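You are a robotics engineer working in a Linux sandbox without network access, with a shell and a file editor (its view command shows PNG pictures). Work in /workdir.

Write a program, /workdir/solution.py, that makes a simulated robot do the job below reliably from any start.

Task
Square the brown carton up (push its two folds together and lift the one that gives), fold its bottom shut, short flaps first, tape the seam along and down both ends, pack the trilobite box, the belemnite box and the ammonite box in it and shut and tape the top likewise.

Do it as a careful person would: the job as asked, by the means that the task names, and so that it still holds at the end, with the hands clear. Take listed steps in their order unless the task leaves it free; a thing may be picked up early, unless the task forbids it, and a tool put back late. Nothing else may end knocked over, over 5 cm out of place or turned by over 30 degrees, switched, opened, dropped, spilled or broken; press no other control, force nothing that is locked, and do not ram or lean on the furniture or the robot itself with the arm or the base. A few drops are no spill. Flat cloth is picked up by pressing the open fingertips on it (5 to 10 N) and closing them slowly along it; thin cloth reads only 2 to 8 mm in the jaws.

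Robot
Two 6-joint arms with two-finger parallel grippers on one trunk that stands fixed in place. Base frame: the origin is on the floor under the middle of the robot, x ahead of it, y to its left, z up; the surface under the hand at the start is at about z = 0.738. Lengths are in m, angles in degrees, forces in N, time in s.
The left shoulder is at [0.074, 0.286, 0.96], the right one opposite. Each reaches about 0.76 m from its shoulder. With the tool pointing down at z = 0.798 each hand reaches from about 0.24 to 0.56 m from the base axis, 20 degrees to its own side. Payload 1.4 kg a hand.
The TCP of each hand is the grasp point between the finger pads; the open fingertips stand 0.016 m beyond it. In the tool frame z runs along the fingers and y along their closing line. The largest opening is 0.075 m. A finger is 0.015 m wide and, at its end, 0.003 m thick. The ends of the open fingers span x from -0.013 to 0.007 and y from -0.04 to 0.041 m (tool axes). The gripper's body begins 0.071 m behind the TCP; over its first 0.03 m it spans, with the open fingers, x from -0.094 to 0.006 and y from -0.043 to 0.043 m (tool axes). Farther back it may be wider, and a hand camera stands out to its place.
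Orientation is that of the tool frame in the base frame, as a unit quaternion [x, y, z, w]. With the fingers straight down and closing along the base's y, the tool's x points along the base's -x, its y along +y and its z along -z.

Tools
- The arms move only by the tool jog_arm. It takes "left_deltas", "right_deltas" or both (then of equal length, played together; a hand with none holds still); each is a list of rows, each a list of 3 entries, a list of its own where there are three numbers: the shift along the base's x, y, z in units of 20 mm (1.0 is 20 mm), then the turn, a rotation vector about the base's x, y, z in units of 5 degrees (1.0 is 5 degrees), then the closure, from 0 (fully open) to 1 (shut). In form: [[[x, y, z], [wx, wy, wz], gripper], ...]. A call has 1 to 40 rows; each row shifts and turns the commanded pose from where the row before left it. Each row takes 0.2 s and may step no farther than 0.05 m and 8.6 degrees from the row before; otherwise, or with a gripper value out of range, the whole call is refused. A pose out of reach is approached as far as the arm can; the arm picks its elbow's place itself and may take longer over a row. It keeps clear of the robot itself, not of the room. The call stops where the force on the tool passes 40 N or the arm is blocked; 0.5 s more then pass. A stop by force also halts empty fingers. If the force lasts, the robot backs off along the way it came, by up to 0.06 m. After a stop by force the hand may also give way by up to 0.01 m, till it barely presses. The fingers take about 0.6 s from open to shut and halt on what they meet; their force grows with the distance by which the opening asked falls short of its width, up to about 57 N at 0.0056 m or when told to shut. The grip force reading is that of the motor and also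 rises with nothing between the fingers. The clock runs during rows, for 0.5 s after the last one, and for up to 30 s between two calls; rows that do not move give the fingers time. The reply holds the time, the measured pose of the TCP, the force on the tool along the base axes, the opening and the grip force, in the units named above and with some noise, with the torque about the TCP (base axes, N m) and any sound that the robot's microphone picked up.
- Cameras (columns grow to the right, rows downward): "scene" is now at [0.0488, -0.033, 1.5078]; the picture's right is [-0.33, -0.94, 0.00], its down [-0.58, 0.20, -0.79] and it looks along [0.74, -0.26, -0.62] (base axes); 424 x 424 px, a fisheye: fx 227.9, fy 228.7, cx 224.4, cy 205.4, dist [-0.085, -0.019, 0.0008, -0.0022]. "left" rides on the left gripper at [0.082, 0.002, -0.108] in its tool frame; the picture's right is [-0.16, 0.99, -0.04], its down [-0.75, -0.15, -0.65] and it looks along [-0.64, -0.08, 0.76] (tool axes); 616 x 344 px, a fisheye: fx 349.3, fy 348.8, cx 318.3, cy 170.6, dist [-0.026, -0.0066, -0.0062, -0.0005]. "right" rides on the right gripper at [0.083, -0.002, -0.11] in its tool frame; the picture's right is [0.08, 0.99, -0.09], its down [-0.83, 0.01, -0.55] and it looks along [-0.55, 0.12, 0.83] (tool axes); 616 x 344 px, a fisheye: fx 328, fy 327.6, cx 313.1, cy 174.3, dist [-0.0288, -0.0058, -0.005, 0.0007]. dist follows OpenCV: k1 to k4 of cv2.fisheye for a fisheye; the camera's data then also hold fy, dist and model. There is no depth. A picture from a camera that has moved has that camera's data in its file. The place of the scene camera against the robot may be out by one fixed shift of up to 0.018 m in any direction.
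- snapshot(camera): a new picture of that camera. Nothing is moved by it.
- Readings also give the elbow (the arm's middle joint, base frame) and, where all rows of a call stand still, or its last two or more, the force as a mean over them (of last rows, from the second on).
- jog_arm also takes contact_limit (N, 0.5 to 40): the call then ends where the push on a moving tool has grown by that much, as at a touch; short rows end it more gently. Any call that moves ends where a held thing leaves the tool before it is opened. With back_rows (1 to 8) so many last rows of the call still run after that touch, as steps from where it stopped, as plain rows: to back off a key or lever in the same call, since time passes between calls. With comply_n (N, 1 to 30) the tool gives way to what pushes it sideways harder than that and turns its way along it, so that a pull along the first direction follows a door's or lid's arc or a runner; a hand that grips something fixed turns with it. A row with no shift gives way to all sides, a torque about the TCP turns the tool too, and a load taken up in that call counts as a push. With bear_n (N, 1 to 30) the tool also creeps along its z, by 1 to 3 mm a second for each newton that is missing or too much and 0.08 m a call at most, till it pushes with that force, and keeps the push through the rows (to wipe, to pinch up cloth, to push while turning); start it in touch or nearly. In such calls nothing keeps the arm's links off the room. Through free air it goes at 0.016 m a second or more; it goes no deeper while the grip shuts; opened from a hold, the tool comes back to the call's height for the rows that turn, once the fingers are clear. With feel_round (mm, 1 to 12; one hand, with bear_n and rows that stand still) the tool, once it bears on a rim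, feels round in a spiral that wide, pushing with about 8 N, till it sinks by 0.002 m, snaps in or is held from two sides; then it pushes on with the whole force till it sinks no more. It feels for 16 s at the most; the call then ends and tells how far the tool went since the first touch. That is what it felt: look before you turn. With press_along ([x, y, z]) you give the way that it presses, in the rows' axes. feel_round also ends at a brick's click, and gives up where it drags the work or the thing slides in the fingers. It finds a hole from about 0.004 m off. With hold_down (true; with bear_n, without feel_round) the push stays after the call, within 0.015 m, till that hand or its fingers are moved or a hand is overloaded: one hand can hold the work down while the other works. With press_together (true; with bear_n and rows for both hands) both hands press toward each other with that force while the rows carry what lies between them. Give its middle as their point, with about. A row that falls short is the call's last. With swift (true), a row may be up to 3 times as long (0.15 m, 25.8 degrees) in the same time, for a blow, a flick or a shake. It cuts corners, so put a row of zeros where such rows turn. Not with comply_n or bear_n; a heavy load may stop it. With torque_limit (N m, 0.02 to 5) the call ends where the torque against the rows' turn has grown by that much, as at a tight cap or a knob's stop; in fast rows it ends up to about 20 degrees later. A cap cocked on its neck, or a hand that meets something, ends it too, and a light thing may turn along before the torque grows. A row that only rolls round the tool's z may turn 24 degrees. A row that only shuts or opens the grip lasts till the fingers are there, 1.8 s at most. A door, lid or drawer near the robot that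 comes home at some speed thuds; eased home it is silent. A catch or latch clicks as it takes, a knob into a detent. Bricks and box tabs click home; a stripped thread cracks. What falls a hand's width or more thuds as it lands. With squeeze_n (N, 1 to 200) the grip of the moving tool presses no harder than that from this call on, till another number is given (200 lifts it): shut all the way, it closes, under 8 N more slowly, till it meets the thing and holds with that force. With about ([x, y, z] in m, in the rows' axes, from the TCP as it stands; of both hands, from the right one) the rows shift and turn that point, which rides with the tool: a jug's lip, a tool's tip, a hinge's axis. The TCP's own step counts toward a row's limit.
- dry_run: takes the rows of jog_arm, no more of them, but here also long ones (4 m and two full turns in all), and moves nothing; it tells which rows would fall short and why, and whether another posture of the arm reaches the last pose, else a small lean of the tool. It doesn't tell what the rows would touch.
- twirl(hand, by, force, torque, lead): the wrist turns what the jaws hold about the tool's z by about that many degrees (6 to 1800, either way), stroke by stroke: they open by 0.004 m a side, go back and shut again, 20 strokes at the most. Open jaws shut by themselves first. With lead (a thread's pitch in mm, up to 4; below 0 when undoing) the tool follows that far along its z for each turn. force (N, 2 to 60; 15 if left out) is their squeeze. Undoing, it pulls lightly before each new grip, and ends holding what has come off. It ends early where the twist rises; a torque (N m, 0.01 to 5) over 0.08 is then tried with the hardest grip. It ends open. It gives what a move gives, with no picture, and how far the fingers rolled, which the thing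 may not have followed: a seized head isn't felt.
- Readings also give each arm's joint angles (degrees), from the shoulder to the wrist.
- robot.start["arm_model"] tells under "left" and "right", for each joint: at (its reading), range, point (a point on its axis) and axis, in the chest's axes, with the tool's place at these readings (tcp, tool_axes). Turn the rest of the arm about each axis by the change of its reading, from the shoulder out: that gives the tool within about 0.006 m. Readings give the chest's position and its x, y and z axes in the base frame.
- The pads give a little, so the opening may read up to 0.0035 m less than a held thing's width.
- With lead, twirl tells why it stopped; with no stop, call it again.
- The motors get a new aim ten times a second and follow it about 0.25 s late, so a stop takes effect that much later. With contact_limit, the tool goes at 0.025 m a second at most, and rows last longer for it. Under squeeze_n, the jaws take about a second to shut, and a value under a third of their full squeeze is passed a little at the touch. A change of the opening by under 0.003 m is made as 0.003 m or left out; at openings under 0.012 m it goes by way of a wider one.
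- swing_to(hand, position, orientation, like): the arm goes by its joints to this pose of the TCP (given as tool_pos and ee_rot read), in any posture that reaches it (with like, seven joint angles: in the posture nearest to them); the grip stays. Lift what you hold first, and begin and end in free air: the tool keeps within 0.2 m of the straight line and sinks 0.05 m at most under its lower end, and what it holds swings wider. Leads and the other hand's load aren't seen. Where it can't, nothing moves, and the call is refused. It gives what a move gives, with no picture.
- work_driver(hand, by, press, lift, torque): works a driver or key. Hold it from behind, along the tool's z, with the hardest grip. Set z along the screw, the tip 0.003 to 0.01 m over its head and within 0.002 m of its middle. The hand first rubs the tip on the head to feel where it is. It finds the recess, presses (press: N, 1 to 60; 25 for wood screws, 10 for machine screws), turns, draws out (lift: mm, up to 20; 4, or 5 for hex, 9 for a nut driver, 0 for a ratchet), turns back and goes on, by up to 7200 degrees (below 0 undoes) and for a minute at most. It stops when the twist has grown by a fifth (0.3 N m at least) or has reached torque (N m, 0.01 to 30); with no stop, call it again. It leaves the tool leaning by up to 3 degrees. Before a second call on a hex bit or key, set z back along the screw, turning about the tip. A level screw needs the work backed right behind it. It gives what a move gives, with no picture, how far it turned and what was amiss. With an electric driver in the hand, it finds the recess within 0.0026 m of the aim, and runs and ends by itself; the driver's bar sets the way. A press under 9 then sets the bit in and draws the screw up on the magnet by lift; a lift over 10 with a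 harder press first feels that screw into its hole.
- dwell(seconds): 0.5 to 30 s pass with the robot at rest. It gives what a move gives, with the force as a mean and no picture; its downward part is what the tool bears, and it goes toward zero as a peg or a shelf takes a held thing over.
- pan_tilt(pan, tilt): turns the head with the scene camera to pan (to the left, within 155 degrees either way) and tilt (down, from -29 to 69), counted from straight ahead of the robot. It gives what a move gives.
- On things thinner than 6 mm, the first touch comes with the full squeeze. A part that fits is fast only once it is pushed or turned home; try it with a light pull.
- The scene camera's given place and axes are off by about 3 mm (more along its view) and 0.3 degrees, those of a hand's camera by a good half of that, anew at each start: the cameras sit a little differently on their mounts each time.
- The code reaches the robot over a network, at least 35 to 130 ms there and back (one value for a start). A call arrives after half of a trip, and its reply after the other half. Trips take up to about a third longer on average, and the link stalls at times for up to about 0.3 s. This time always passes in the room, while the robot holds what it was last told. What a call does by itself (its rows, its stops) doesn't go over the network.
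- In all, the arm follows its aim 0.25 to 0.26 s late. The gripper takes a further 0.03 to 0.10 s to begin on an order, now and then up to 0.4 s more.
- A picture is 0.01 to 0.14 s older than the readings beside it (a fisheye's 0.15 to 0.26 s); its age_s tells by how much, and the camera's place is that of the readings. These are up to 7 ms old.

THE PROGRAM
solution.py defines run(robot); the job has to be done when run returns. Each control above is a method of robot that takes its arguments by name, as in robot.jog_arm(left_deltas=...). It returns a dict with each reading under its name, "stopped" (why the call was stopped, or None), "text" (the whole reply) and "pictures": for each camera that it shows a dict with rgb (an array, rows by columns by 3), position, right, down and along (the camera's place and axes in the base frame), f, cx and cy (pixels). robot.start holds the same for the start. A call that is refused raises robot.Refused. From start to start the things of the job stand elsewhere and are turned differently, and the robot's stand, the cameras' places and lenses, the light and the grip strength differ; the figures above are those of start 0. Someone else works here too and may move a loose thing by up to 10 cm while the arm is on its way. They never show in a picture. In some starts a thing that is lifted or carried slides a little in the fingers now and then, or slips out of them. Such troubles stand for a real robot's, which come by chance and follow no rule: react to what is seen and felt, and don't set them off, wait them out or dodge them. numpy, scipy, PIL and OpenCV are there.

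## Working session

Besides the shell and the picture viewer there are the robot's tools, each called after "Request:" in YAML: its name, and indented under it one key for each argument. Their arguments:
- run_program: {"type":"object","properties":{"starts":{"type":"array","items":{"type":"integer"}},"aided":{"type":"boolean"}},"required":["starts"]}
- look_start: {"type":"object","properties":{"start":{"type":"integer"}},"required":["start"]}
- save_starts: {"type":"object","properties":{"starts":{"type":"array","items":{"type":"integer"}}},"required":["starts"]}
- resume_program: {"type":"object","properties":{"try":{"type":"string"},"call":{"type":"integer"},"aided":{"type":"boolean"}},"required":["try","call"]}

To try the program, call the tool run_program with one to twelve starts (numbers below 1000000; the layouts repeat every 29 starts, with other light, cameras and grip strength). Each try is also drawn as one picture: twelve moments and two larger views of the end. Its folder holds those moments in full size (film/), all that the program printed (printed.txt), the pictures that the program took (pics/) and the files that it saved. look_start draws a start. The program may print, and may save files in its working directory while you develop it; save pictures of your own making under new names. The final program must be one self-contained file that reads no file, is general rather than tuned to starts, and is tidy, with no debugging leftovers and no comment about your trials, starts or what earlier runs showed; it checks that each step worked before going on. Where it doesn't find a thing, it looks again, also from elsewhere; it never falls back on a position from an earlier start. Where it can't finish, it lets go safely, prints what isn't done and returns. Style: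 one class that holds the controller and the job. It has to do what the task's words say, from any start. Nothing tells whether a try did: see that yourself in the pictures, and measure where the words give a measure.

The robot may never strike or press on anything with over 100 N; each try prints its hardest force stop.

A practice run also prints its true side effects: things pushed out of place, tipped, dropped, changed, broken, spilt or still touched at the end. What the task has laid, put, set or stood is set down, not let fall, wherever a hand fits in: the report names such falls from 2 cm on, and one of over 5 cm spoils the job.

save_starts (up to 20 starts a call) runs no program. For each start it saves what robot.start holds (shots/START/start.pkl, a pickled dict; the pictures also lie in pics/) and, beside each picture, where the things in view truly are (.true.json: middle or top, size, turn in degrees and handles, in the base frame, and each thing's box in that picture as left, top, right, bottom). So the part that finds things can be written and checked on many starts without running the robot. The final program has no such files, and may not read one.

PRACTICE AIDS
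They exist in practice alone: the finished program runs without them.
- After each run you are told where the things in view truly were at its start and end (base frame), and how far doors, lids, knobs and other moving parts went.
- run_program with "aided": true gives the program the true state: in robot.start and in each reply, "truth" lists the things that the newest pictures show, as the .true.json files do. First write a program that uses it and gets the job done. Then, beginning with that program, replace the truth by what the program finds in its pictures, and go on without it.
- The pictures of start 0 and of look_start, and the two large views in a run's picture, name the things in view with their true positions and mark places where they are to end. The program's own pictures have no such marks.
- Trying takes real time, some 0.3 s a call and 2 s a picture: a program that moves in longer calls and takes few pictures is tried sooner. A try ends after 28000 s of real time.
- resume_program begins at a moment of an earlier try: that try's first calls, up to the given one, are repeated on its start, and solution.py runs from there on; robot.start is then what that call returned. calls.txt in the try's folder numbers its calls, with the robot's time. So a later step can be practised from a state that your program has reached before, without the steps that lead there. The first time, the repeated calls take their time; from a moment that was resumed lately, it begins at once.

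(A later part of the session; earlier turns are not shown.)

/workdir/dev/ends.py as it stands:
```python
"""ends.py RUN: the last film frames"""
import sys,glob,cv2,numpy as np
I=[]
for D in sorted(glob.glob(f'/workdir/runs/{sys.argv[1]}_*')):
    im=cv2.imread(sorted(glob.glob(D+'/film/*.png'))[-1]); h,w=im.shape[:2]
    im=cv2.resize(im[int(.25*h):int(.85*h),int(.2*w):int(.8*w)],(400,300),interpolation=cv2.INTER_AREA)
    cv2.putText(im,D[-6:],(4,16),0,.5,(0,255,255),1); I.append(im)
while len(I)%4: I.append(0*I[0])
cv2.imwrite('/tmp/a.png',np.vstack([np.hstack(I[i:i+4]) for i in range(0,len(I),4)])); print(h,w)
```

Request:
run_program:
  starts: [500048,500049,500050,500051,500052,500053,500054,500055,500056,500057,500058,500059]

```text
start 500048: the program ran to its end; ended at 1170 s after 643 calls; force stops 0; side effects: none; picture: runs/130_start500048/film.png
truly, at the start (base frame, m): brown carton middle [0.326, 0.002, 0.735], turned -88.0 degrees; trilobite box middle [0.413, 0.177, 0.759], turned 69.0 degrees; brown carton inside top [0.287, 0.001, 0.806], turned -88.0 degrees; belemnite box middle [0.506, 0.15, 0.759], turned 80.0 degrees; ammonite box middle [0.336, 0.209, 0.759], turned -120.0 degrees; brown carton back wall middle [0.33, -0.138, 0.743], turned to 178.0 degrees (shut 90.0, open 0.0); brown carton back bottom flap middle [0.249, -0.14, 0.743], turned to 0.0 degrees (shut 90.0, open 0.0); brown carton back top flap middle [0.411, -0.135, 0.743], turned to 0.0 degrees (shut 90.0, open 0.0); brown carton left wall middle [0.325, 0.032, 0.741], turned to 2.0 degrees (shut 90.0, open 0.0); brown carton front bottom flap middle [0.245, 0.0, 0.735], turned to 0.0 degrees (shut 90.0, open 0.0); brown carton front top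 flap middle [0.408, 0.004, 0.735], turned to 0.0 degrees (shut 90.0, open 0.0); brown carton left bottom flap middle [0.248, 0.03, 0.741], turned to 0.0 degrees (shut 90.0, open 0.0); brown carton left top flap middle [0.403, 0.034, 0.741], turned to 0.0 degrees (shut 90.0, open 0.0); loan board middle [0.42, 0.18, 0.738], turned -106.0 degrees; carton leaflet middle [0.691, -0.106, 0.865], turned -87.0 degrees; red tape gun middle [0.401, -0.421, 0.762], turned -10.0 degrees
truly, at the end (base frame, m): brown carton middle [0.533, -0.184, 0.78], turned -82.0 degrees; ammonite box middle [0.485, -0.197, 0.754], turned 8.0 degrees; red tape gun middle [0.405, -0.421, 0.762], turned -9.0 degrees; brown carton right top flap middle [0.47, -0.262, 0.822], turned to 90.0 degrees (shut 90.0, open 0.0); brown carton right wall middle [0.476, -0.298, 0.78], turned to 87.3 degrees (shut 90.0, open 0.0); brown carton back top flap middle [0.427, -0.205, 0.826], turned to 90.3 degrees (shut 90.0, open 0.0); brown carton back wall middle [0.392, -0.209, 0.78], turned to 92.7 degrees (shut 90.0, open 0.0); brown carton right bottom flap middle [0.47, -0.262, 0.738], turned to 89.7 degrees (shut 90.0, open 0.0); brown carton front top flap middle [0.498, -0.189, 0.826], turned to 90.3 degrees (shut 90.0, open 0.0); brown carton back bottom flap middle [0.427, -0.205, 0.735], turned to 90.0 degrees (shut 90.0, open 0.0); loan board middle [0.421, 0.18, 0.738], turned -106.0 degrees; brown carton left top flap middle [0.455, -0.131, 0.822], turned to 90.0 degrees (shut 90.0, open 0.0); polishing cloth middle [0.554, -0.671, 0.76], its own corners [[0.537, -0.658, 0.734], [0.586, -0.76, 0.741], [0.571, -0.609, 0.785], [0.563, -0.551, 0.734]], 19% lying open
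truly, parts that move: brown carton back wall turns from 90 (shut) to 0 (open) degrees: 178 at the start, 45 to 178 on the way, 92.7 at the end; brown carton back bottom flap turns from 90 (shut) to 0 (open) degrees: 0 at the start, -4.6 to 90.4 on the way, 90 at the end; brown carton back top flap turns from 90 (shut) to 0 (open) degrees: 0 at the start, -6.5 to 90.4 on the way, 90.3 at the end; brown carton left wall turns from 90 (shut) to 0 (open) degrees: 2 at the start, 2 to 135 on the way, 87.3 at the end; brown carton front bottom flap turns from 90 (shut) to 0 (open) degrees: 0 at the start, 0 to 90.4 on the way, 90 at the end; brown carton front top flap turns from 90 (shut) to 0 (open) degrees: 0 at the start, -2.8 to 90.4 on the way, 90.3 at the end; brown carton left bottom flap turns from 90 (shut) to 0 (open) degrees: 0 at the start, 0 to 111.3 on the way, 89.7 at the end; brown carton left top flap turns from 90 (shut) to 0 (open) degrees: 0 at the start, 0 to 111 on the way, 90 at the end

start 500049: the program ran to its end; ended at 1049 s after 592 calls; force stops 0; side effects: none; picture: runs/130_start500049/film.png
truly, at the start (base frame, m): brown carton middle [0.363, -0.082, 0.747], turned -69.0 degrees; trilobite box middle [0.529, 0.13, 0.772], turned -80.0 degrees; brown carton inside top [0.326, -0.096, 0.819], turned -69.0 degrees; belemnite box middle [0.454, 0.141, 0.772], turned 92.0 degrees; ammonite box middle [0.37, 0.155, 0.772], turned 78.0 degrees; brown carton front bottom flap middle [0.287, -0.11, 0.747], turned to 0.0 degrees (shut 90.0, open 0.0); brown carton left bottom flap middle [0.28, -0.081, 0.754], turned to 0.0 degrees (shut 90.0, open 0.0); brown carton back bottom flap middle [0.337, -0.241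, 0.756], turned to 0.0 degrees (shut 90.0, open 0.0); brown carton left wall middle [0.352, -0.054, 0.754], turned to 2.0 degrees (shut 90.0, open 0.0); loan board middle [0.446, 0.152, 0.752], turned 81.0 degrees; brown carton back wall middle [0.413, -0.213, 0.756], turned to 178.0 degrees (shut 90.0, open 0.0); brown carton left top flap middle [0.425, -0.026, 0.754], turned to 0.0 degrees (shut 90.0, open 0.0); brown carton front top flap middle [0.439, -0.053, 0.747], turned to 0.0 degrees (shut 90.0, open 0.0); brown carton back top flap middle [0.489, -0.184, 0.756], turned to 0.0 degrees (shut 90.0, open 0.0); red tape gun middle [0.378, -0.459, 0.775], turned 23.0 degrees; carton leaflet middle [0.694, -0.262, 0.878], turned -94.0 degrees
truly, at the end (base frame, m): brown carton middle [0.514, -0.182, 0.793], turned -82.0 degrees; ammonite box middle [0.461, -0.194, 0.767], turned -171.0 degrees; red tape gun middle [0.376, -0.46, 0.775], turned 24.0 degrees; brown carton right top flap middle [0.45, -0.261, 0.835], turned to 90.0 degrees (shut 90.0, open 0.0); brown carton right wall middle [0.457, -0.296, 0.793], turned to 87.3 degrees (shut 90.0, open 0.0); brown carton back top flap middle [0.408, -0.203, 0.838], turned to 90.3 degrees (shut 90.0, open 0.0); brown carton back wall middle [0.372, -0.208, 0.793], turned to 92.7 degrees (shut 90.0, open 0.0); brown carton front top flap middle [0.478, -0.187, 0.838], turned to 90.3 degrees (shut 90.0, open 0.0); brown carton left top flap middle [0.435, -0.129, 0.835], turned to 90.0 degrees (shut 90.0, open 0.0); loan board middle [0.447, 0.152, 0.752], turned 81.0 degrees; polishing cloth middle [0.487, -0.745, 0.773], its own corners [[0.472, -0.729, 0.747], [0.505, -0.838, 0.754], [0.512, -0.686, 0.798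], [0.513, -0.628, 0.746]], 19% lying open; brown carton left wall middle [0.429, -0.094, 0.793], turned to 87.3 degrees (shut 90.0, open 0.0)
truly, parts that move: brown carton front bottom flap turns from 90 (shut) to 0 (open) degrees: 0 at the start, -0.2 to 90.4 on the way, 90 at the end; brown carton left bottom flap turns from 90 (shut) to 0 (open) degrees: 0 at the start, 0 to 109.4 on the way, 89.7 at the end; brown carton back bottom flap turns from 90 (shut) to 0 (open) degrees: 0 at the start, -5.8 to 90.4 on the way, 90 at the end; brown carton left wall turns from 90 (shut) to 0 (open) degrees: 2 at the start, 2 to 135 on the way, 87.3 at the end; brown carton back wall turns from 90 (shut) to 0 (open) degrees: 178 at the start, 45 to 178 on the way, 92.7 at the end; brown carton left top flap turns from 90 (shut) to 0 (open) degrees: 0 at the start, 0 to 113.4 on the way, 90 at the end; brown carton front top flap turns from 90 (shut) to 0 (open) degrees: 0 at the start, -3.2 to 90.4 on the way, 90.3 at the end; brown carton back top flap turns from 90 (shut) to 0 (open) degrees: 0 at the start, -9.2 to 90.4 on the way, 90.3 at the end

start 500050: the program ran to its end; ended at 1012 s after 580 calls; force stops 0; side effects: none; picture: runs/130_start500050/film.png
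truly, at the start (base frame, m): trilobite box middle [0.527, 0.188, 0.756], turned -55.0 degrees; brown carton inside top [0.461, -0.181, 0.805], turned -107.0 degrees; belemnite box middle [0.475, 0.028, 0.756], turned 168.0 degrees; ammonite box middle [0.489, 0.098, 0.756], turned 160.0 degrees; loan board middle [0.501, 0.108, 0.737], turned -18.0 degrees; brown carton front bottom flap middle [0.421, -0.169, 0.733], turned to 0.0 degrees (shut 90.0, open 0.0); brown carton left bottom flap middle [0.433, -0.141, 0.739], turned to 0.0 degrees (shut 90.0, open 0.0); brown carton back bottom flap middle [0.38, -0.303, 0.742], turned to 0.0 degrees (shut 90.0, open 0.0); brown carton left wall middle [0.507, -0.164, 0.739], turned to 2.0 degrees (shut 90.0, open 0.0); brown carton back wall middle [0.458, -0.327, 0.742], turned to 178.0 degrees (shut 90.0, open 0.0); brown carton left top flap middle [0.581, -0.186, 0.739], turned to 0.0 degrees (shut 90.0, open 0.0); brown carton front top flap middle [0.576, -0.216, 0.733], turned to 0.0 degrees (shut 90.0, open 0.0); brown carton back top flap middle [0.536, -0.35, 0.742], turned to 0.0 degrees (shut 90.0, open 0.0)
truly, at the end (base frame, m): brown carton middle [0.556, -0.2, 0.779], turned -85.0 degrees; ammonite box middle [0.494, -0.205, 0.752], turned -174.0 degrees; brown carton right top flap middle [0.49, -0.273, 0.821], turned to 90.0 degrees (shut 90.0, open 0.0); brown carton right wall middle [0.494, -0.309, 0.779], turned to 89.3 degrees (shut 90.0, open 0.0); brown carton back top flap middle [0.449, -0.211, 0.824], turned to 90.3 degrees (shut 90.0, open 0.0); brown carton back wall middle [0.413, -0.214, 0.779], turned to 90.7 degrees (shut 90.0, open 0.0); red tape gun middle [0.499, -0.599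, 0.76], turned -2.0 degrees; brown carton front top flap middle [0.521, -0.203, 0.824], turned to 90.3 degrees (shut 90.0, open 0.0); brown carton back bottom flap middle [0.449, -0.211, 0.733], turned to 90.0 degrees (shut 90.0, open 0.0); brown carton left top flap middle [0.479, -0.141, 0.821], turned to 90.0 degrees (shut 90.0, open 0.0); brown carton front bottom flap middle [0.521, -0.203, 0.733], turned to 90.0 degrees (shut 90.0, open 0.0)
truly, parts that move: brown carton front bottom flap turns from 90 (shut) to 0 (open) degrees: 0 at the start, -0.2 to 90.4 on the way, 90 at the end; brown carton left bottom flap turns from 90 (shut) to 0 (open) degrees: 0 at the start, 0 to 112.5 on the way, 89.7 at the end; brown carton back bottom flap turns from 90 (shut) to 0 (open) degrees: 0 at the start, -11.3 to 90.4 on the way, 90 at the end; brown carton left wall turns from 90 (shut) to 0 (open) degrees: 2 at the start, 2 to 135 on the way, 89.3 at the end; brown carton back wall turns from 90 (shut) to 0 (open) degrees: 178 at the start, 45 to 178 on the way, 90.7 at the end; brown carton left top flap turns from 90 (shut) to 0 (open) degrees: 0 at the start, 0 to 115.1 on the way, 90 at the end; brown carton front top flap turns from 90 (shut) to 0 (open) degrees: 0 at the start, -3.3 to 90.4 on the way, 90.3 at the end; brown carton back top flap turns from 90 (shut) to 0 (open) degrees: 0 at the start, -1 to 90.4 on the way, 90.3 at the end

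start 500051: the program ran to its end; ended at 1155 s after 661 calls; force stops 0; side effects: none; picture: runs/130_start500051/film.png
truly, at the start (base frame, m): brown carton middle [0.479, -0.183, 0.732], turned -72.0 degrees; trilobite box middle [0.557, 0.085, 0.755], turned -36.0 degrees; brown carton inside top [0.442, -0.195, 0.804], turned -72.0 degrees; belemnite box middle [0.585, 0.156, 0.755], turned 132.0 degrees; ammonite box middle [0.5, 0.021, 0.755], turned -113.0 degrees; brown carton left bottom flap middle [0.396, -0.178, 0.739], turned to 0.0 degrees (shut 90.0, open 0.0); brown carton front bottom flap middle [0.402, -0.208, 0.732], turned to 0.0 degrees (shut 90.0, open 0.0); brown carton left wall middle [0.47, -0.154, 0.739], turned to 2.0 degrees (shut 90.0, open 0.0); brown carton back bottom flap middle [0.445, -0.341, 0.741], turned to 0.0 degrees (shut 90.0, open 0.0); brown carton left top flap middle [0.544, -0.131, 0.739], turned to 0.0 degrees (shut 90.0, open 0.0); brown carton front top flap middle [0.557, -0.158, 0.732], turned to 0.0 degrees (shut 90.0, open 0.0); brown carton back wall middle [0.522, -0.316, 0.741], turned to 178.0 degrees (shut 90.0, open 0.0); brown carton back top flap middle [0.6, -0.291, 0.741], turned to 0.0 degrees (shut 90.0, open 0.0)
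truly, at the end (base frame, m): brown carton middle [0.567, -0.199, 0.778], turned -85.0 degrees; trilobite box middle [0.505, -0.144, 0.755], turned 7.0 degrees; ammonite box middle [0.513, -0.209, 0.751], turned 6.0 degrees; brown carton right top flap middle [0.5, -0.274, 0.82], turned to 90.0 degrees (shut 90.0, open 0.0); brown carton back top flap middle [0.46, -0.214, 0.823], turned to 90.3 degrees (shut 90.0, open 0.0); brown carton right wall middle [0.504, -0.31, 0.778], turned to 87.2 degrees (shut 90.0, open 0.0); brown carton back wall middle [0.425, -0.217, 0.778], turned to 92.8 degrees (shut 90.0, open 0.0); brown carton front top flap middle [0.532, -0.202, 0.823], turned to 90.3 degrees (shut 90.0, open 0.0); red tape gun middle [0.568, -0.559, 0.759], turned 15.0 degrees; brown carton left top flap middle [0.492, -0.142, 0.82], turned to 90.0 degrees (shut 90.0, open 0.0)
truly, parts that move: brown carton left bottom flap turns from 90 (shut) to 0 (open) degrees: 0 at the start, 0 to 109.2 on the way, 89.7 at the end; brown carton front bottom flap turns from 90 (shut) to 0 (open) degrees: 0 at the start, -0.6 to 90.4 on the way, 90 at the end; brown carton left wall turns from 90 (shut) to 0 (open) degrees: 2 at the start, 2 to 135 on the way, 87.2 at the end; brown carton back bottom flap turns from 90 (shut) to 0 (open) degrees: 0 at the start, -7.4 to 90.4 on the way, 90 at the end; brown carton left top flap turns from 90 (shut) to 0 (open) degrees: 0 at the start, 0 to 109.2 on the way, 90 at the end; brown carton front top flap turns from 90 (shut) to 0 (open) degrees: 0 at the start, -5 to 90.4 on the way, 90.3 at the end; brown carton back wall turns from 90 (shut) to 0 (open) degrees: 178 at the start, 45 to 178 on the way, 92.8 at the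 end; brown carton back top flap turns from 90 (shut) to 0 (open) degrees: 0 at the start, -4.7 to 90.4 on the way, 90.3 at the end

start 500052: the program ran to its end; ended at 950 s after 526 calls; force stops 0; side effects: none; picture: runs/130_start500052/film.png
truly, at the start (base frame, m): brown carton middle [0.332, -0.206, 0.745], turned -66.0 degrees; trilobite box middle [0.439, 0.026, 0.77], turned -91.0 degrees; brown carton inside top [0.296, -0.222, 0.817], turned -66.0 degrees; belemnite box middle [0.358, 0.02, 0.77], turned 78.0 degrees; ammonite box middle [0.263, 0.024, 0.77], turned -103.0 degrees; brown carton left wall middle [0.319, -0.179, 0.751], turned to 2.0 degrees (shut 90.0, open 0.0); brown carton left bottom flap middle [0.249, -0.211, 0.751], turned to 0.0 degrees (shut 90.0, open 0.0); brown carton front bottom flap middle [0.258, -0.24, 0.745], turned to 0.0 degrees (shut 90.0, open 0.0); loan board middle [0.35, 0.023, 0.75], turned -97.0 degrees; brown carton back wall middle [0.39, -0.333, 0.754], turned to 178.0 degrees (shut 90.0, open 0.0); brown carton left top flap middle [0.39, -0.146, 0.751], turned to 0.0 degrees (shut 90.0, open 0.0); brown carton front top flap middle [0.406, -0.172, 0.745], turned to 0.0 degrees (shut 90.0, open 0.0); brown carton back bottom flap middle [0.316, -0.367, 0.754], turned to 0.0 degrees (shut 90.0, open 0.0); brown carton back top flap middle [0.464, -0.3, 0.754], turned to 0.0 degrees (shut 90.0, open 0.0); carton leaflet middle [0.653, -0.329, 0.876], turned -87.0 degrees; red tape gun middle [0.294, -0.609, 0.772], turned 6.0 degrees
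truly, at the end (base frame, m): brown carton middle [0.481, -0.209, 0.791], turned -82.0 degrees; trilobite box middle [0.423, -0.156, 0.768], turned 10.0 degrees; brown carton inside top [0.41, -0.219, 0.751], turned -82.0 degrees; belemnite box middle [0.445, -0.285, 0.768], turned -172.0 degrees; ammonite box middle [0.433, -0.221, 0.765], turned 9.0 degrees; brown carton right top flap middle [0.418, -0.287, 0.832], turned to 90.0 degrees (shut 90.0, open 0.0); red tape gun middle [0.298, -0.607, 0.772], turned 6.0 degrees; brown carton right wall middle [0.425, -0.322, 0.791], turned to 87.6 degrees (shut 90.0, open 0.0); brown carton back top flap middle [0.375, -0.229, 0.836], turned to 90.3 degrees (shut 90.0, open 0.0); brown carton back wall middle [0.34, -0.235, 0.791], turned to 92.4 degrees (shut 90.0, open 0.0); brown carton front top flap middle [0.445, -0.214, 0.836], turned to 90.3 degrees (shut 90.0, open 0.0); brown carton back bottom flap middle [0.375, -0.229, 0.745], turned to 90.0 degrees (shut 90.0, open 0.0); brown carton left top flap middle [0.402, -0.156, 0.832], turned to 90.0 degrees (shut 90.0, open 0.0); brown carton front bottom flap middle [0.445, -0.214, 0.745], turned to 90.0 degrees (shut 90.0, open 0.0); brown carton left bottom flap middle [0.402, -0.156, 0.749], turned to 89.7 degrees (shut 90.0, open 0.0); brown carton left wall middle [0.396, -0.121, 0.791], turned to 87.6 degrees (shut 90.0, open 0.0)
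truly, parts that move: brown carton left wall turns from 90 (shut) to 0 (open) degrees: 2 at the start, 2 to 135 on the way, 87.6 at the end; brown carton left bottom flap turns from 90 (shut) to 0 (open) degrees: 0 at the start, 0 to 109.7 on the way, 89.7 at the end; brown carton front bottom flap turns from 90 (shut) to 0 (open) degrees: 0 at the start, 0 to 90.4 on the way, 90 at the end; brown carton back wall turns from 90 (shut) to 0 (open) degrees: 178 at the start, 45 to 178 on the way, 92.4 at the end; brown carton left top flap turns from 90 (shut) to 0 (open) degrees: 0 at the start, 0 to 109.5 on the way, 90 at the end; brown carton front top flap turns from 90 (shut) to 0 (open) degrees: 0 at the start, -3.6 to 90.4 on the way, 90.3 at the end; brown carton back bottom flap turns from 90 (shut) to 0 (open) degrees: 0 at the start, -4.8 to 90.4 on the way, 90 at the end; brown carton back top flap turns from 90 (shut) to 0 (open) degrees: 0 at the start, -6.2 to 90.4 on the way, 90.3 at the end

start 500053: the program ran to its end; ended at 1832 s after 1000 calls; force stops 0; side effects: none; picture: runs/130_start500053/film.png
truly, at the start (base frame, m): brown carton middle [0.322, -0.213, 0.744], turned -88.0 degrees; trilobite box middle [0.426, -0.037, 0.769], turned 37.0 degrees; brown carton inside top [0.283, -0.214, 0.815], turned -88.0 degrees; belemnite box middle [0.347, -0.005, 0.769], turned 65.0 degrees; ammonite box middle [0.281, 0.032, 0.769], turned -108.0 degrees; brown carton back wall middle [0.327, -0.352, 0.752], turned to 178.0 degrees (shut 90.0, open 0.0); brown carton back top flap middle [0.408, -0.35, 0.752], turned to 0.0 degrees (shut 90.0, open 0.0); brown carton back bottom flap middle [0.246, -0.355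, 0.752], turned to 0.0 degrees (shut 90.0, open 0.0); brown carton front top flap middle [0.404, -0.21, 0.744], turned to 0.0 degrees (shut 90.0, open 0.0); brown carton left wall middle [0.321, -0.182, 0.75], turned to 2.0 degrees (shut 90.0, open 0.0); brown carton left top flap middle [0.399, -0.18, 0.75], turned to 0.0 degrees (shut 90.0, open 0.0); loan board middle [0.347, -0.005, 0.748], turned -112.0 degrees; brown carton front bottom flap middle [0.241, -0.215, 0.744], turned to 0.0 degrees (shut 90.0, open 0.0); brown carton left bottom flap middle [0.244, -0.185, 0.75], turned to 0.0 degrees (shut 90.0, open 0.0); carton leaflet middle [0.638, -0.354, 0.875], turned -109.0 degrees; red tape gun middle [0.284, -0.607, 0.771], turned -14.0 degrees
truly, at the end (base frame, m): brown carton middle [0.562, -0.188, 0.744], turned 105.0 degrees; trilobite box middle [0.286, -0.107, 0.76], turned 81.0 degrees; brown carton inside top [0.6, -0.177, 0.816], turned 105.0 degrees; belemnite box middle [0.347, -0.005, 0.769], turned 65.0 degrees; ammonite box middle [0.281, 0.032, 0.769], turned -108.0 degrees; brown carton left top flap middle [0.514, -0.306, 0.815], turned to 1.3 degrees (shut 90.0, open 0.0); brown carton back top flap middle [0.487, -0.209, 0.871], turned to 27.8 degrees (shut 90.0, open 0.0); red tape gun middle [0.411, -0.676, 0.771], turned 11.0 degrees; brown carton left wall middle [0.589, -0.286, 0.816], turned to 90.0 degrees (shut 90.0, open 0.0); brown carton back wall middle [0.561, -0.188, 0.888], turned to 90.0 degrees (shut 90.0, open 0.0); brown carton front top flap middle [0.484, -0.209, 0.744], turned to 0.9 degrees (shut 90.0, open 0.0); brown carton right top flap middle [0.46, -0.11, 0.815], turned to -0.1 degrees (shut 90.0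, open 0.0); brown carton left bottom flap middle [0.622, -0.24, 0.816], turned to 86.6 degrees (shut 90.0, open 0.0)
truly, parts that move: brown carton back wall turns from 90 (shut) to 0 (open) degrees: 178 at the start, 45 to 178 on the way, 90 at the end; brown carton back top flap turns from 90 (shut) to 0 (open) degrees: 0 at the start, -6.7 to 57.2 on the way, 27.8 at the end; brown carton back bottom flap turns from 90 (shut) to 0 (open) degrees: 0 at the start, -8.8 to 90.3 on the way, 48.8 at the end; brown carton front top flap turns from 90 (shut) to 0 (open) degrees: 0 at the start, -4.2 to 2.3 on the way, 0.9 at the end; brown carton left wall turns from 90 (shut) to 0 (open) degrees: 2 at the start, 2 to 135 on the way, 90 at the end; brown carton left top flap turns from 90 (shut) to 0 (open) degrees: 0 at the start, 0 to 2.7 on the way, 1.3 at the end; brown carton front bottom flap turns from 90 (shut) to 0 (open) degrees: 0 at the start, -1.7 to 79 on the way, 45.4 at the end; brown carton left bottom flap turns from 90 (shut) to 0 (open) degrees: 0 at the start, 0 to 105.5 on the way, 86.6 at the end
Stopped: the trilobite box doesn't go into the carton. Not done: packing the trilobite box, packing the belemnite box, packing the ammonite box, folding the top, taping the top from one end, taping the top from the other end, putting the tape gun back.

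start 500054: the program ran to its end; ended at 985 s after 535 calls; force stops 0; side effects: none; picture: runs/130_start500054/film.png
truly, at the start (base frame, m): brown carton middle [0.446, -0.199, 0.737], turned -116.0 degrees; trilobite box middle [0.294, 0.064, 0.763], turned -103.0 degrees; brown carton inside top [0.41, -0.182, 0.809], turned -116.0 degrees; belemnite box middle [0.387, 0.063, 0.763], turned 100.0 degrees; ammonite box middle [0.455, 0.067, 0.763], turned 98.0 degrees; brown carton back bottom flap middle [0.311, -0.29, 0.746], turned to 0.0 degrees (shut 90.0, open 0.0); brown carton right bottom flap middle [0.301, -0.318, 0.739], turned to -0.0 degrees (shut 90.0, open 0.0); brown carton back wall middle [0.384, -0.325, 0.746], turned to 178.0 degrees (shut 90.0, open 0.0); brown carton front bottom flap middle [0.372, -0.164, 0.737], turned to 0.0 degrees (shut 90.0, open 0.0); brown carton left bottom flap middle [0.389, -0.138, 0.743], turned to 0.0 degrees (shut 90.0, open 0.0); brown carton left wall middle [0.459, -0.172, 0.743], turned to 2.0 degrees (shut 90.0, open 0.0); brown carton back top flap middle [0.457, -0.361, 0.746], turned to 0.0 degrees (shut 90.0, open 0.0); brown carton front top flap middle [0.519, -0.235, 0.737], turned to 0.0 degrees (shut 90.0, open 0.0); brown carton left top flap middle [0.528, -0.206, 0.743], turned to 0.0 degrees (shut 90.0, open 0.0); loan board middle [0.376, 0.062, 0.741], turned 94.0 degrees
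truly, at the end (base frame, m): brown carton middle [0.532, -0.188, 0.782], turned -83.0 degrees; ammonite box middle [0.481, -0.196, 0.758], turned 7.0 degrees; brown carton right top flap middle [0.467, -0.265, 0.824], turned to 90.0 degrees (shut 90.0, open 0.0); brown carton right wall middle [0.473, -0.301, 0.782], turned to 87.5 degrees (shut 90.0, open 0.0); brown carton back top flap middle [0.425, -0.207, 0.828], turned to 90.3 degrees (shut 90.0, open 0.0); red tape gun middle [0.397, -0.624, 0.764], turned -21.0 degrees; brown carton back wall middle [0.39, -0.211, 0.782], turned to 92.5 degrees (shut 90.0, open 0.0); brown carton front top flap middle [0.496, -0.192, 0.828], turned to 90.3 degrees (shut 90.0, open 0.0); brown carton back bottom flap middle [0.425, -0.207, 0.737], turned to 90.0 degrees (shut 90.0, open 0.0); brown carton left top flap middle [0.454, -0.134, 0.824], turned to 90.0 degrees (shut 90.0, open 0.0)
truly, parts that move: brown carton back bottom flap turns from 90 (shut) to 0 (open) degrees: 0 at the start, -4.7 to 90.4 on the way, 90 at the end; brown carton right bottom flap turns from 90 (shut) to 0 (open) degrees: -0 at the start, -0 to 111.6 on the way, 89.7 at the end; brown carton back wall turns from 90 (shut) to 0 (open) degrees: 178 at the start, 45 to 178 on the way, 92.5 at the end; brown carton front bottom flap turns from 90 (shut) to 0 (open) degrees: 0 at the start, -0.1 to 90.4 on the way, 90 at the end; brown carton left bottom flap turns from 90 (shut) to 0 (open) degrees: 0 at the start, 0 to 110.7 on the way, 89.7 at the end; brown carton left wall turns from 90 (shut) to 0 (open) degrees: 2 at the start, 2 to 135 on the way, 87.5 at the end; brown carton back top flap turns from 90 (shut) to 0 (open) degrees: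 0 at the start, 0 to 90.4 on the way, 90.3 at the end; brown carton front top flap turns from 90 (shut) to 0 (open) degrees: 0 at the start, -4.2 to 90.4 on the way, 90.3 at the end

start 500055: the program ran to its end; ended at 1128 s after 685 calls; force stops 0; side effects: none; picture: runs/130_start500055/film.png
truly, at the start (base frame, m): brown carton middle [0.375, -0.118, 0.742], turned -67.0 degrees; trilobite box middle [0.467, 0.108, 0.769], turned 96.0 degrees; brown carton inside top [0.339, -0.133, 0.814], turned -67.0 degrees; belemnite box middle [0.4, 0.119, 0.769], turned 92.0 degrees; ammonite box middle [0.32, 0.118, 0.769], turned 94.0 degrees; loan board middle [0.398, 0.111, 0.747], turned -87.0 degrees; brown carton left bottom flap middle [0.292, -0.12, 0.749], turned to 0.0 degrees (shut 90.0, open 0.0); brown carton left wall middle [0.364, -0.09, 0.749], turned to 2.0 degrees (shut 90.0, open 0.0); brown carton front bottom flap middle [0.3, -0.149, 0.742], turned to 0.0 degrees (shut 90.0, open 0.0); brown carton left top flap middle [0.435, -0.06, 0.749], turned to 0.0 degrees (shut 90.0, open 0.0); brown carton front top flap middle [0.451, -0.087, 0.742], turned to 0.0 degrees (shut 90.0, open 0.0); brown carton back bottom flap middle [0.354, -0.278, 0.751], turned to 0.0 degrees (shut 90.0, open 0.0); brown carton back wall middle [0.429, -0.247, 0.751], turned to 178.0 degrees (shut 90.0, open 0.0); brown carton back top flap middle [0.504, -0.216, 0.751], turned to 0.0 degrees (shut 90.0, open 0.0)
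truly, at the end (base frame, m): brown carton middle [0.528, -0.196, 0.788], turned -82.0 degrees; belemnite box middle [0.491, -0.27, 0.767], turned 8.0 degrees; ammonite box middle [0.481, -0.208, 0.763], turned -171.0 degrees; red tape gun middle [0.408, -0.505, 0.77], turned 23.0 degrees; brown carton right top flap middle [0.466, -0.276, 0.83], turned to 90.0 degrees (shut 90.0, open 0.0); brown carton back top flap middle [0.423, -0.218, 0.833], turned to 90.3 degrees (shut 90.0, open 0.0); brown carton right wall middle [0.473, -0.311, 0.788], turned to 87.3 degrees (shut 90.0, open 0.0); brown carton back wall middle [0.387, -0.224, 0.788], turned to 92.7 degrees (shut 90.0, open 0.0); brown carton front top flap middle [0.493, -0.201, 0.833], turned to 90.3 degrees (shut 90.0, open 0.0); brown carton left top flap middle [0.45, -0.144, 0.83], turned to 90.0 degrees (shut 90.0, open 0.0); brown carton left wall middle [0.443, -0.109, 0.788], turned to 87.3 degrees (shut 90.0, open 0.0); loan board middle [0.398, 0.11, 0.747], turned -87.0 degrees
truly, parts that move: brown carton left bottom flap turns from 90 (shut) to 0 (open) degrees: 0 at the start, 0 to 110 on the way, 89.7 at the end; brown carton left wall turns from 90 (shut) to 0 (open) degrees: 2 at the start, 2 to 135 on the way, 87.3 at the end; brown carton front bottom flap turns from 90 (shut) to 0 (open) degrees: 0 at the start, -0.3 to 90.4 on the way, 90 at the end; brown carton left top flap turns from 90 (shut) to 0 (open) degrees: 0 at the start, 0 to 110.8 on the way, 90 at the end; brown carton front top flap turns from 90 (shut) to 0 (open) degrees: 0 at the start, -1.4 to 90.4 on the way, 90.3 at the end; brown carton back bottom flap turns from 90 (shut) to 0 (open) degrees: 0 at the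 start, -4.5 to 90.4 on the way, 90 at the end; brown carton back wall turns from 90 (shut) to 0 (open) degrees: 178 at the start, 45 to 178 on the way, 92.7 at the end; brown carton back top flap turns from 90 (shut) to 0 (open) degrees: 0 at the start, -6 to 90.4 on the way, 90.3 at the end

start 500056: the program ran to its end; ended at 1028 s after 569 calls; force stops 0; side effects: none; picture: runs/130_start500056/film.png
truly, at the start (base frame, m): trilobite box middle [0.44, 0.089, 0.77], turned -65.0 degrees; brown carton inside top [0.339, -0.135, 0.817], turned -99.0 degrees; belemnite box middle [0.504, 0.022, 0.77], turned 59.0 degrees; ammonite box middle [0.366, 0.152, 0.77], turned 28.0 degrees; brown carton front bottom flap middle [0.297, -0.129, 0.745], turned to 0.0 degrees (shut 90.0, open 0.0); brown carton left bottom flap middle [0.306, -0.1, 0.752], turned to 0.0 degrees (shut 90.0, open 0.0); brown carton back bottom flap middle [0.277, -0.268, 0.754], turned to 0.0 degrees (shut 90.0, open 0.0); brown carton left wall middle [0.382, -0.112, 0.752], turned to 2.0 degrees (shut 90.0, open 0.0); brown carton back wall middle [0.357, -0.28, 0.754], turned to 178.0 degrees (shut 90.0, open 0.0); brown carton left top flap middle [0.459, -0.123, 0.752], turned to 0.0 degrees (shut 90.0, open 0.0); brown carton front top flap middle [0.458, -0.154, 0.745], turned to 0.0 degrees (shut 90.0, open 0.0); brown carton back top flap middle [0.437, -0.292, 0.754], turned to 0.0 degrees (shut 90.0, open 0.0); loan board middle [0.43, 0.089, 0.749], turned 50.0 degrees
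truly, at the end (base frame, m): brown carton middle [0.532, -0.198, 0.791], turned -86.0 degrees; ammonite box middle [0.48, -0.207, 0.766], turned -174.0 degrees; brown carton right top flap middle [0.464, -0.272, 0.833], turned to 90.0 degrees (shut 90.0, open 0.0); brown carton right wall middle [0.468, -0.308, 0.791], turned to 87.3 degrees (shut 90.0, open 0.0); red tape gun middle [0.455, -0.533, 0.772], turned -19.0 degrees; brown carton back top flap middle [0.425, -0.212, 0.836], turned to 90.3 degrees (shut 90.0, open 0.0); brown carton back wall middle [0.389, -0.215, 0.791], turned to 92.7 degrees (shut 90.0, open 0.0); brown carton front top flap middle [0.496, -0.201, 0.836], turned to 90.3 degrees (shut 90.0, open 0.0); brown carton left top flap middle [0.457, -0.14, 0.833], turned to 90.0 degrees (shut 90.0, open 0.0); brown carton left wall middle [0.453, -0.105, 0.791], turned to 87.3 degrees (shut 90.0, open 0.0)
truly, parts that move: brown carton front bottom flap turns from 90 (shut) to 0 (open) degrees: 0 at the start, 0 to 90.4 on the way, 90 at the end; brown carton left bottom flap turns from 90 (shut) to 0 (open) degrees: 0 at the start, 0 to 112.7 on the way, 89.7 at the end; brown carton back bottom flap turns from 90 (shut) to 0 (open) degrees: 0 at the start, -4.2 to 90.4 on the way, 90 at the end; brown carton left wall turns from 90 (shut) to 0 (open) degrees: 2 at the start, 2 to 135 on the way, 87.3 at the end; brown carton back wall turns from 90 (shut) to 0 (open) degrees: 178 at the start, 45 to 178 on the way, 92.7 at the end; brown carton left top flap turns from 90 (shut) to 0 (open) degrees: 0 at the start, 0 to 111.2 on the way, 90 at the end; brown carton front top flap turns from 90 (shut) to 0 (open) degrees: 0 at the start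, -4.5 to 90.4 on the way, 90.3 at the end; brown carton back top flap turns from 90 (shut) to 0 (open) degrees: 0 at the start, -4.5 to 90.4 on the way, 90.3 at the end

start 500057: the program ran to its end; ended at 1038 s after 578 calls; force stops 0; side effects: none; picture: runs/130_start500057/film.png
truly, at the start (base frame, m): brown carton middle [0.409, -0.191, 0.743], turned -77.0 degrees; trilobite box middle [0.61, 0.071, 0.767], turned -76.0 degrees; brown carton inside top [0.37, -0.2, 0.814], turned -77.0 degrees; belemnite box middle [0.465, 0.027, 0.767], turned -174.0 degrees; ammonite box middle [0.545, 0.059, 0.767], turned 107.0 degrees; brown carton left bottom flap middle [0.327, -0.179, 0.749], turned to 0.0 degrees (shut 90.0, open 0.0); brown carton front bottom flap middle [0.33, -0.21, 0.743], turned to 0.0 degrees (shut 90.0, open 0.0); brown carton left wall middle [0.402, -0.162, 0.749], turned to 2.0 degrees (shut 90.0, open 0.0); brown carton back bottom flap middle [0.362, -0.346, 0.752], turned to 0.0 degrees (shut 90.0, open 0.0); brown carton back wall middle [0.441, -0.327, 0.752], turned to 178.0 degrees (shut 90.0, open 0.0); brown carton left top flap middle [0.477, -0.144, 0.749], turned to 0.0 degrees (shut 90.0, open 0.0); brown carton front top flap middle [0.488, -0.172, 0.743], turned to 0.0 degrees (shut 90.0, open 0.0); brown carton back top flap middle [0.52, -0.309, 0.752], turned to 0.0 degrees (shut 90.0, open 0.0); loan board middle [0.545, 0.059, 0.747], turned -69.0 degrees
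truly, at the end (base frame, m): brown carton middle [0.523, -0.21, 0.788], turned -83.0 degrees; ammonite box middle [0.464, -0.221, 0.763], turned -173.0 degrees; brown carton right top flap middle [0.46, -0.287, 0.83], turned to 90.0 degrees (shut 90.0, open 0.0); brown carton back top flap middle [0.416, -0.228, 0.834], turned to 90.3 degrees (shut 90.0, open 0.0); brown carton right wall middle [0.465, -0.322, 0.788], turned to 88.5 degrees (shut 90.0, open 0.0); brown carton back wall middle [0.381, -0.232, 0.788], turned to 91.5 degrees (shut 90.0, open 0.0); red tape gun middle [0.447, -0.602, 0.77], turned -9.0 degrees; brown carton front top flap middle [0.488, -0.215, 0.834], turned to 90.3 degrees (shut 90.0, open 0.0); brown carton left top flap middle [0.444, -0.156, 0.83], turned to 90.0 degrees (shut 90.0, open 0.0); brown carton left wall middle [0.439, -0.12, 0.788], turned to 88.5 degrees (shut 90.0, open 0.0)
truly, parts that move: brown carton left bottom flap turns from 90 (shut) to 0 (open) degrees: 0 at the start, 0 to 112.5 on the way, 89.7 at the end; brown carton front bottom flap turns from 90 (shut) to 0 (open) degrees: 0 at the start, 0 to 90.4 on the way, 90 at the end; brown carton left wall turns from 90 (shut) to 0 (open) degrees: 2 at the start, 2 to 135 on the way, 88.5 at the end; brown carton back bottom flap turns from 90 (shut) to 0 (open) degrees: 0 at the start, -12.9 to 90.4 on the way, 90 at the end; brown carton back wall turns from 90 (shut) to 0 (open) degrees: 178 at the start, 45 to 178 on the way, 91.5 at the end; brown carton left top flap turns from 90 (shut) to 0 (open) degrees: 0 at the start, 0 to 115.5 on the way, 90 at the end; brown carton front top flap turns from 90 (shut) to 0 (open) degrees: 0 at the start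, -4.7 to 90.4 on the way, 90.3 at the end; brown carton back top flap turns from 90 (shut) to 0 (open) degrees: 0 at the start, -10 to 90.4 on the way, 90.3 at the end

start 500058: the program ran to its end; ended at 997 s after 558 calls; force stops 0; side effects: none; picture: runs/130_start500058/film.png
truly, at the start (base frame, m): brown carton middle [0.416, -0.108, 0.735], turned -110.0 degrees; trilobite box middle [0.287, 0.093, 0.76], turned -77.0 degrees; brown carton inside top [0.379, -0.094, 0.806], turned -110.0 degrees; belemnite box middle [0.367, 0.122, 0.76], turned -37.0 degrees; ammonite box middle [0.451, 0.127, 0.76], turned -83.0 degrees; brown carton front bottom flap middle [0.34, -0.08, 0.735], turned to 0.0 degrees (shut 90.0, open 0.0); brown carton left bottom flap middle [0.354, -0.053, 0.741], turned to 0.0 degrees (shut 90.0, open 0.0); brown carton back bottom flap middle [0.291, -0.211, 0.743], turned to 0.0 degrees (shut 90.0, open 0.0); loan board middle [0.373, 0.118, 0.739], turned 104.0 degrees; brown carton left wall middle [0.426, -0.08, 0.741], turned to 2.0 degrees (shut 90.0, open 0.0); brown carton back wall middle [0.368, -0.239, 0.743], turned to 178.0 degrees (shut 90.0, open 0.0); brown carton left top flap middle [0.499, -0.106, 0.741], turned to 0.0 degrees (shut 90.0, open 0.0); brown carton front top flap middle [0.492, -0.136, 0.735], turned to 0.0 degrees (shut 90.0, open 0.0); brown carton back top flap middle [0.444, -0.267, 0.743], turned to 0.0 degrees (shut 90.0, open 0.0)
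truly, at the end (base frame, m): brown carton middle [0.531, -0.181, 0.78], turned -78.0 degrees; ammonite box middle [0.484, -0.198, 0.757], turned -169.0 degrees; brown carton right top flap middle [0.475, -0.265, 0.822], turned to 90.0 degrees (shut 90.0, open 0.0); brown carton back top flap middle [0.427, -0.21, 0.826], turned to 90.3 degrees (shut 90.0, open 0.0); brown carton right wall middle [0.484, -0.299, 0.78], turned to 87.3 degrees (shut 90.0, open 0.0); brown carton back wall middle [0.393, -0.218, 0.78], turned to 92.7 degrees (shut 90.0, open 0.0); red tape gun middle [0.492, -0.502, 0.762], turned 9.0 degrees; brown carton front top flap middle [0.497, -0.189, 0.826], turned to 90.3 degrees (shut 90.0, open 0.0); brown carton left top flap middle [0.449, -0.135, 0.822], turned to 90.0 degrees (shut 90.0, open 0.0); loan board middle [0.373, 0.118, 0.739], turned 104.0 degrees; brown carton left wall middle [0.44, -0.1, 0.78], turned to 87.3 degrees (shut 90.0, open 0.0)
truly, parts that move: brown carton front bottom flap turns from 90 (shut) to 0 (open) degrees: 0 at the start, -0.5 to 90.4 on the way, 90 at the end; brown carton left bottom flap turns from 90 (shut) to 0 (open) degrees: 0 at the start, 0 to 111.1 on the way, 89.7 at the end; brown carton back bottom flap turns from 90 (shut) to 0 (open) degrees: 0 at the start, -11.9 to 90.4 on the way, 90 at the end; brown carton left wall turns from 90 (shut) to 0 (open) degrees: 2 at the start, 2 to 135 on the way, 87.3 at the end; brown carton back wall turns from 90 (shut) to 0 (open) degrees: 178 at the start, 45 to 178 on the way, 92.7 at the end; brown carton left top flap turns from 90 (shut) to 0 (open) degrees: 0 at the start, 0 to 112.5 on the way, 90 at the end; brown carton front top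 flap turns from 90 (shut) to 0 (open) degrees: 0 at the start, -2.5 to 90.4 on the way, 90.3 at the end; brown carton back top flap turns from 90 (shut) to 0 (open) degrees: 0 at the start, -4.5 to 90.4 on the way, 90.3 at the end

start 500059: the program ran to its end; ended at 1261 s after 698 calls; force stops 0; side effects: none; picture: runs/130_start500059/film.png
truly, at the start (base frame, m): brown carton middle [0.499, -0.235, 0.747], turned -108.0 degrees; trilobite box middle [0.531, -0.029, 0.773], turned 16.0 degrees; brown carton inside top [0.461, -0.223, 0.819], turned -108.0 degrees; belemnite box middle [0.628, -0.05, 0.773], turned 108.0 degrees; ammonite box middle [0.451, -0.056, 0.773], turned -70.0 degrees; brown carton back bottom flap middle [0.378, -0.344, 0.756], turned to 0.0 degrees (shut 90.0, open 0.0); brown carton front bottom flap middle [0.421, -0.211, 0.747], turned to 0.0 degrees (shut 90.0, open 0.0); brown carton right bottom flap middle [0.373, -0.374, 0.75], turned to -0.0 degrees (shut 90.0, open 0.0); brown carton left bottom flap middle [0.434, -0.183, 0.754], turned to 0.0 degrees (shut 90.0, open 0.0); brown carton back wall middle [0.456, -0.369, 0.756], turned to 178.0 degrees (shut 90.0, open 0.0); brown carton left wall middle [0.508, -0.207, 0.754], turned to 2.0 degrees (shut 90.0, open 0.0); brown carton back top flap middle [0.533, -0.393, 0.756], turned to 0.0 degrees (shut 90.0, open 0.0); brown carton front top flap middle [0.576, -0.26, 0.747], turned to 0.0 degrees (shut 90.0, open 0.0); brown carton left top flap middle [0.581, -0.23, 0.754], turned to 0.0 degrees (shut 90.0, open 0.0); loan board middle [0.537, -0.045, 0.752], turned 91.0 degrees; red tape gun middle [0.471, -0.661, 0.774], turned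 -5.0 degrees
truly, at the end (base frame, m): brown carton middle [0.531, -0.247, 0.793], turned -86.0 degrees; belemnite box middle [0.483, -0.317, 0.772], turned -177.0 degrees; ammonite box middle [0.479, -0.253, 0.768], turned -177.0 degrees; brown carton right top flap middle [0.464, -0.319, 0.835], turned to 90.0 degrees (shut 90.0, open 0.0); brown carton back top flap middle [0.423, -0.255, 0.838], turned to 90.3 degrees (shut 90.0, open 0.0); brown carton right wall middle [0.466, -0.354, 0.793], turned to 89.7 degrees (shut 90.0, open 0.0); brown carton back wall middle [0.388, -0.258, 0.793], turned to 90.3 degrees (shut 90.0, open 0.0); brown carton front top flap middle [0.495, -0.25, 0.838], turned to 90.3 degrees (shut 90.0, open 0.0); brown carton back bottom flap middle [0.423, -0.255, 0.747], turned to 90.0 degrees (shut 90.0, open 0.0); brown carton left top flap middle [0.455, -0.186, 0.835], turned to 90.0 degrees (shut 90.0, open 0.0); red tape gun middle [0.471, -0.659, 0.774], turned -6.0 degrees; brown carton left wall middle [0.453, -0.151, 0.793], turned to 89.7 degrees (shut 90.0, open 0.0)
truly, parts that move: brown carton back bottom flap turns from 90 (shut) to 0 (open) degrees: 0 at the start, -6.4 to 90.4 on the way, 90 at the end; brown carton front bottom flap turns from 90 (shut) to 0 (open) degrees: 0 at the start, 0 to 90.4 on the way, 90 at the end; brown carton right bottom flap turns from 90 (shut) to 0 (open) degrees: -0 at the start, -0 to 114.1 on the way, 89.7 at the end; brown carton left bottom flap turns from 90 (shut) to 0 (open) degrees: 0 at the start, 0 to 108.2 on the way, 89.7 at the end; brown carton back wall turns from 90 (shut) to 0 (open) degrees: 178 at the start, 45 to 178 on the way, 90.3 at the end; brown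 carton left wall turns from 90 (shut) to 0 (open) degrees: 2 at the start, 2 to 135 on the way, 89.7 at the end; brown carton back top flap turns from 90 (shut) to 0 (open) degrees: 0 at the start, -10.8 to 90.4 on the way, 90.3 at the end; brown carton front top flap turns from 90 (shut) to 0 (open) degrees: 0 at the start, -3 to 90.4 on the way, 90.3 at the end
```

```bash
cd /workdir; dev/sum 130; python3 dev/ends.py 130
```

```text
130_start500048 L1 t1170 [48 74 86 134 172 309 322 336 382 426 470 521 558 617 DONE] err  flanks=14 strips=6 8is_openF=1 8shows_bottomF=1 picks=6 tape_tor:arm-35
    177:seen mv30 q0.92 ; 182:seen mv42 q0.93 ; tape17/0.13; tape9/0.62; 323:seen mv32 q0.94 ; 323:seen mv43 q0.96 
130_start500049 L2 t1049 [48 74 86 134 171 241 254 268 319 363 412 462 501 566 DONE] err  flanks=15 8is_openF=1 8shows_bottomF=1 picks=7
    255:seen mv27 q0.95 ; 255:seen mv44 q0.96 
130_start500050 L3 t1012 [47 73 85 133 173 244 252 255 312 357 403 453 494 554 DONE] err  flanks=17 stands=1 picks=7 take_bor:car-10
    183:seen mv32 q0.97 ; 193:seen mv85 q0.97 
130_start500051 L4 t1155 [48 81 93 141 181 243 251 265 342 436 482 532 572 635 DONE] err  flanks=16 8is_openF=1 8shows_bottomF=1 picks=13
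    252:seen mv101 q0.94 ; 252:seen mv40 q0.97 ; 283:jaws<pick_up STOP  row 4 (left hand): the held thing left the tool; the commanded p
130_start500052 L5 t950 [48 72 84 132 172 234 242 256 284 311 339 389 427 500 DONE] err  flanks=14 8is_openF=1 8shows_bottomF=1 picks=3 14lay_stripF=1
    243:seen mv32 q0.94 ; 243:seen mv42 q0.96 ; 367:bend_long<shut_far reach; 431:hug<shove STOP  row 20 (left hand): the arm was blocked (arm near the other arm); 436:seen mv34 q0.97 ; tape17/0.21
130_start500053 L6 t1832 [320 350 368 394 406 455 585 660 673 687 789 895] err  flanks=14 stands=18 shorts=2 longs=2 5lay_stripF=3 6lay_stripF=1 8is_openF=1 8shows_bottomF=1 picks=4 9is_openF=32 9shows_bottomF=16
    TROUBLE the carton, the boxes and the tape gun were not all found; TROUBLE the carton, the boxes and the tape gun were not all found; tape17/0.20; tape17/0.19; tape15/0.20; 590:seen mv42 q0.91 ; 596:hug<shove reach; 596:seen mv32 q0.96 ; tape13/0.58; 674:seen mv38 q0.96 ; 674:seen mv44 q0.97 ; ...; 990:seen mv140 q0.78 ; TROUBLE the carton can't be set upright
130_start500054 L7 t985 [48 79 91 139 179 243 251 254 289 316 361 411 448 509 DONE] err  flanks=15 stands=1 picks=4
    184:seen mv53 q0.97 ; 189:seen mv43 q0.97 
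130_start500055 L8 t1128 [63 88 100 148 184 242 250 264 429 475 505 555 599 660 DONE] err  flanks=13 8is_openF=1 8shows_bottomF=1 picks=15 packl:bel-15
    38:jaws<pick_up STOP  row 4 (right hand): the held thing left the tool; the commanded ; 189:seen mv42 q0.88 ; 251:seen mv27 q0.93 ; 251:seen mv43 q0.95 ; 278:take_box<pack STOP  row 9 (left hand): the held thing left the tool; the commanded p; 604:seen mv26 q0.90 
130_start500056 L9 t1028 [48 77 89 137 175 237 245 259 304 351 397 447 483 543 DONE] err  flanks=13 8is_openF=1 8shows_bottomF=1 picks=6
    180:seen mv35 q0.92 ; 185:seen mv70 q0.91 ; 246:seen mv43 q0.93 
130_start500057 L10 t1038 [49 82 94 142 181 240 248 262 309 354 402 452 489 549 DONE] err  flanks=13 8is_openF=1 8shows_bottomF=1 picks=6 packl:amm-22
    186:seen mv45 q0.96 ; 249:seen mv44 q0.97 
130_start500058 L11 t997 [47 73 85 133 173 233 241 255 286 330 378 429 474 532 DONE] err  flanks=13 8is_openF=1 8shows_bottomF=1 picks=5
    178:seen mv40 q0.87 ; 242:seen mv30 q0.90 ; 242:seen mv43 q0.93 ; 479:seen mv29 q0.36 
130_start500059 L12 t1261 [48 168 180 234 273 339 347 361 405 487 515 566 605 672 DONE] err  flanks=22 2priseF=4 8is_openF=1 8shows_bottomF=1 picks=7
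    283:seen mv35 q0.97 ; 348:seen mv28 q0.96 ; 348:seen mv44 q0.97 ; 615:seen mv38 q0.93 
400 640
```

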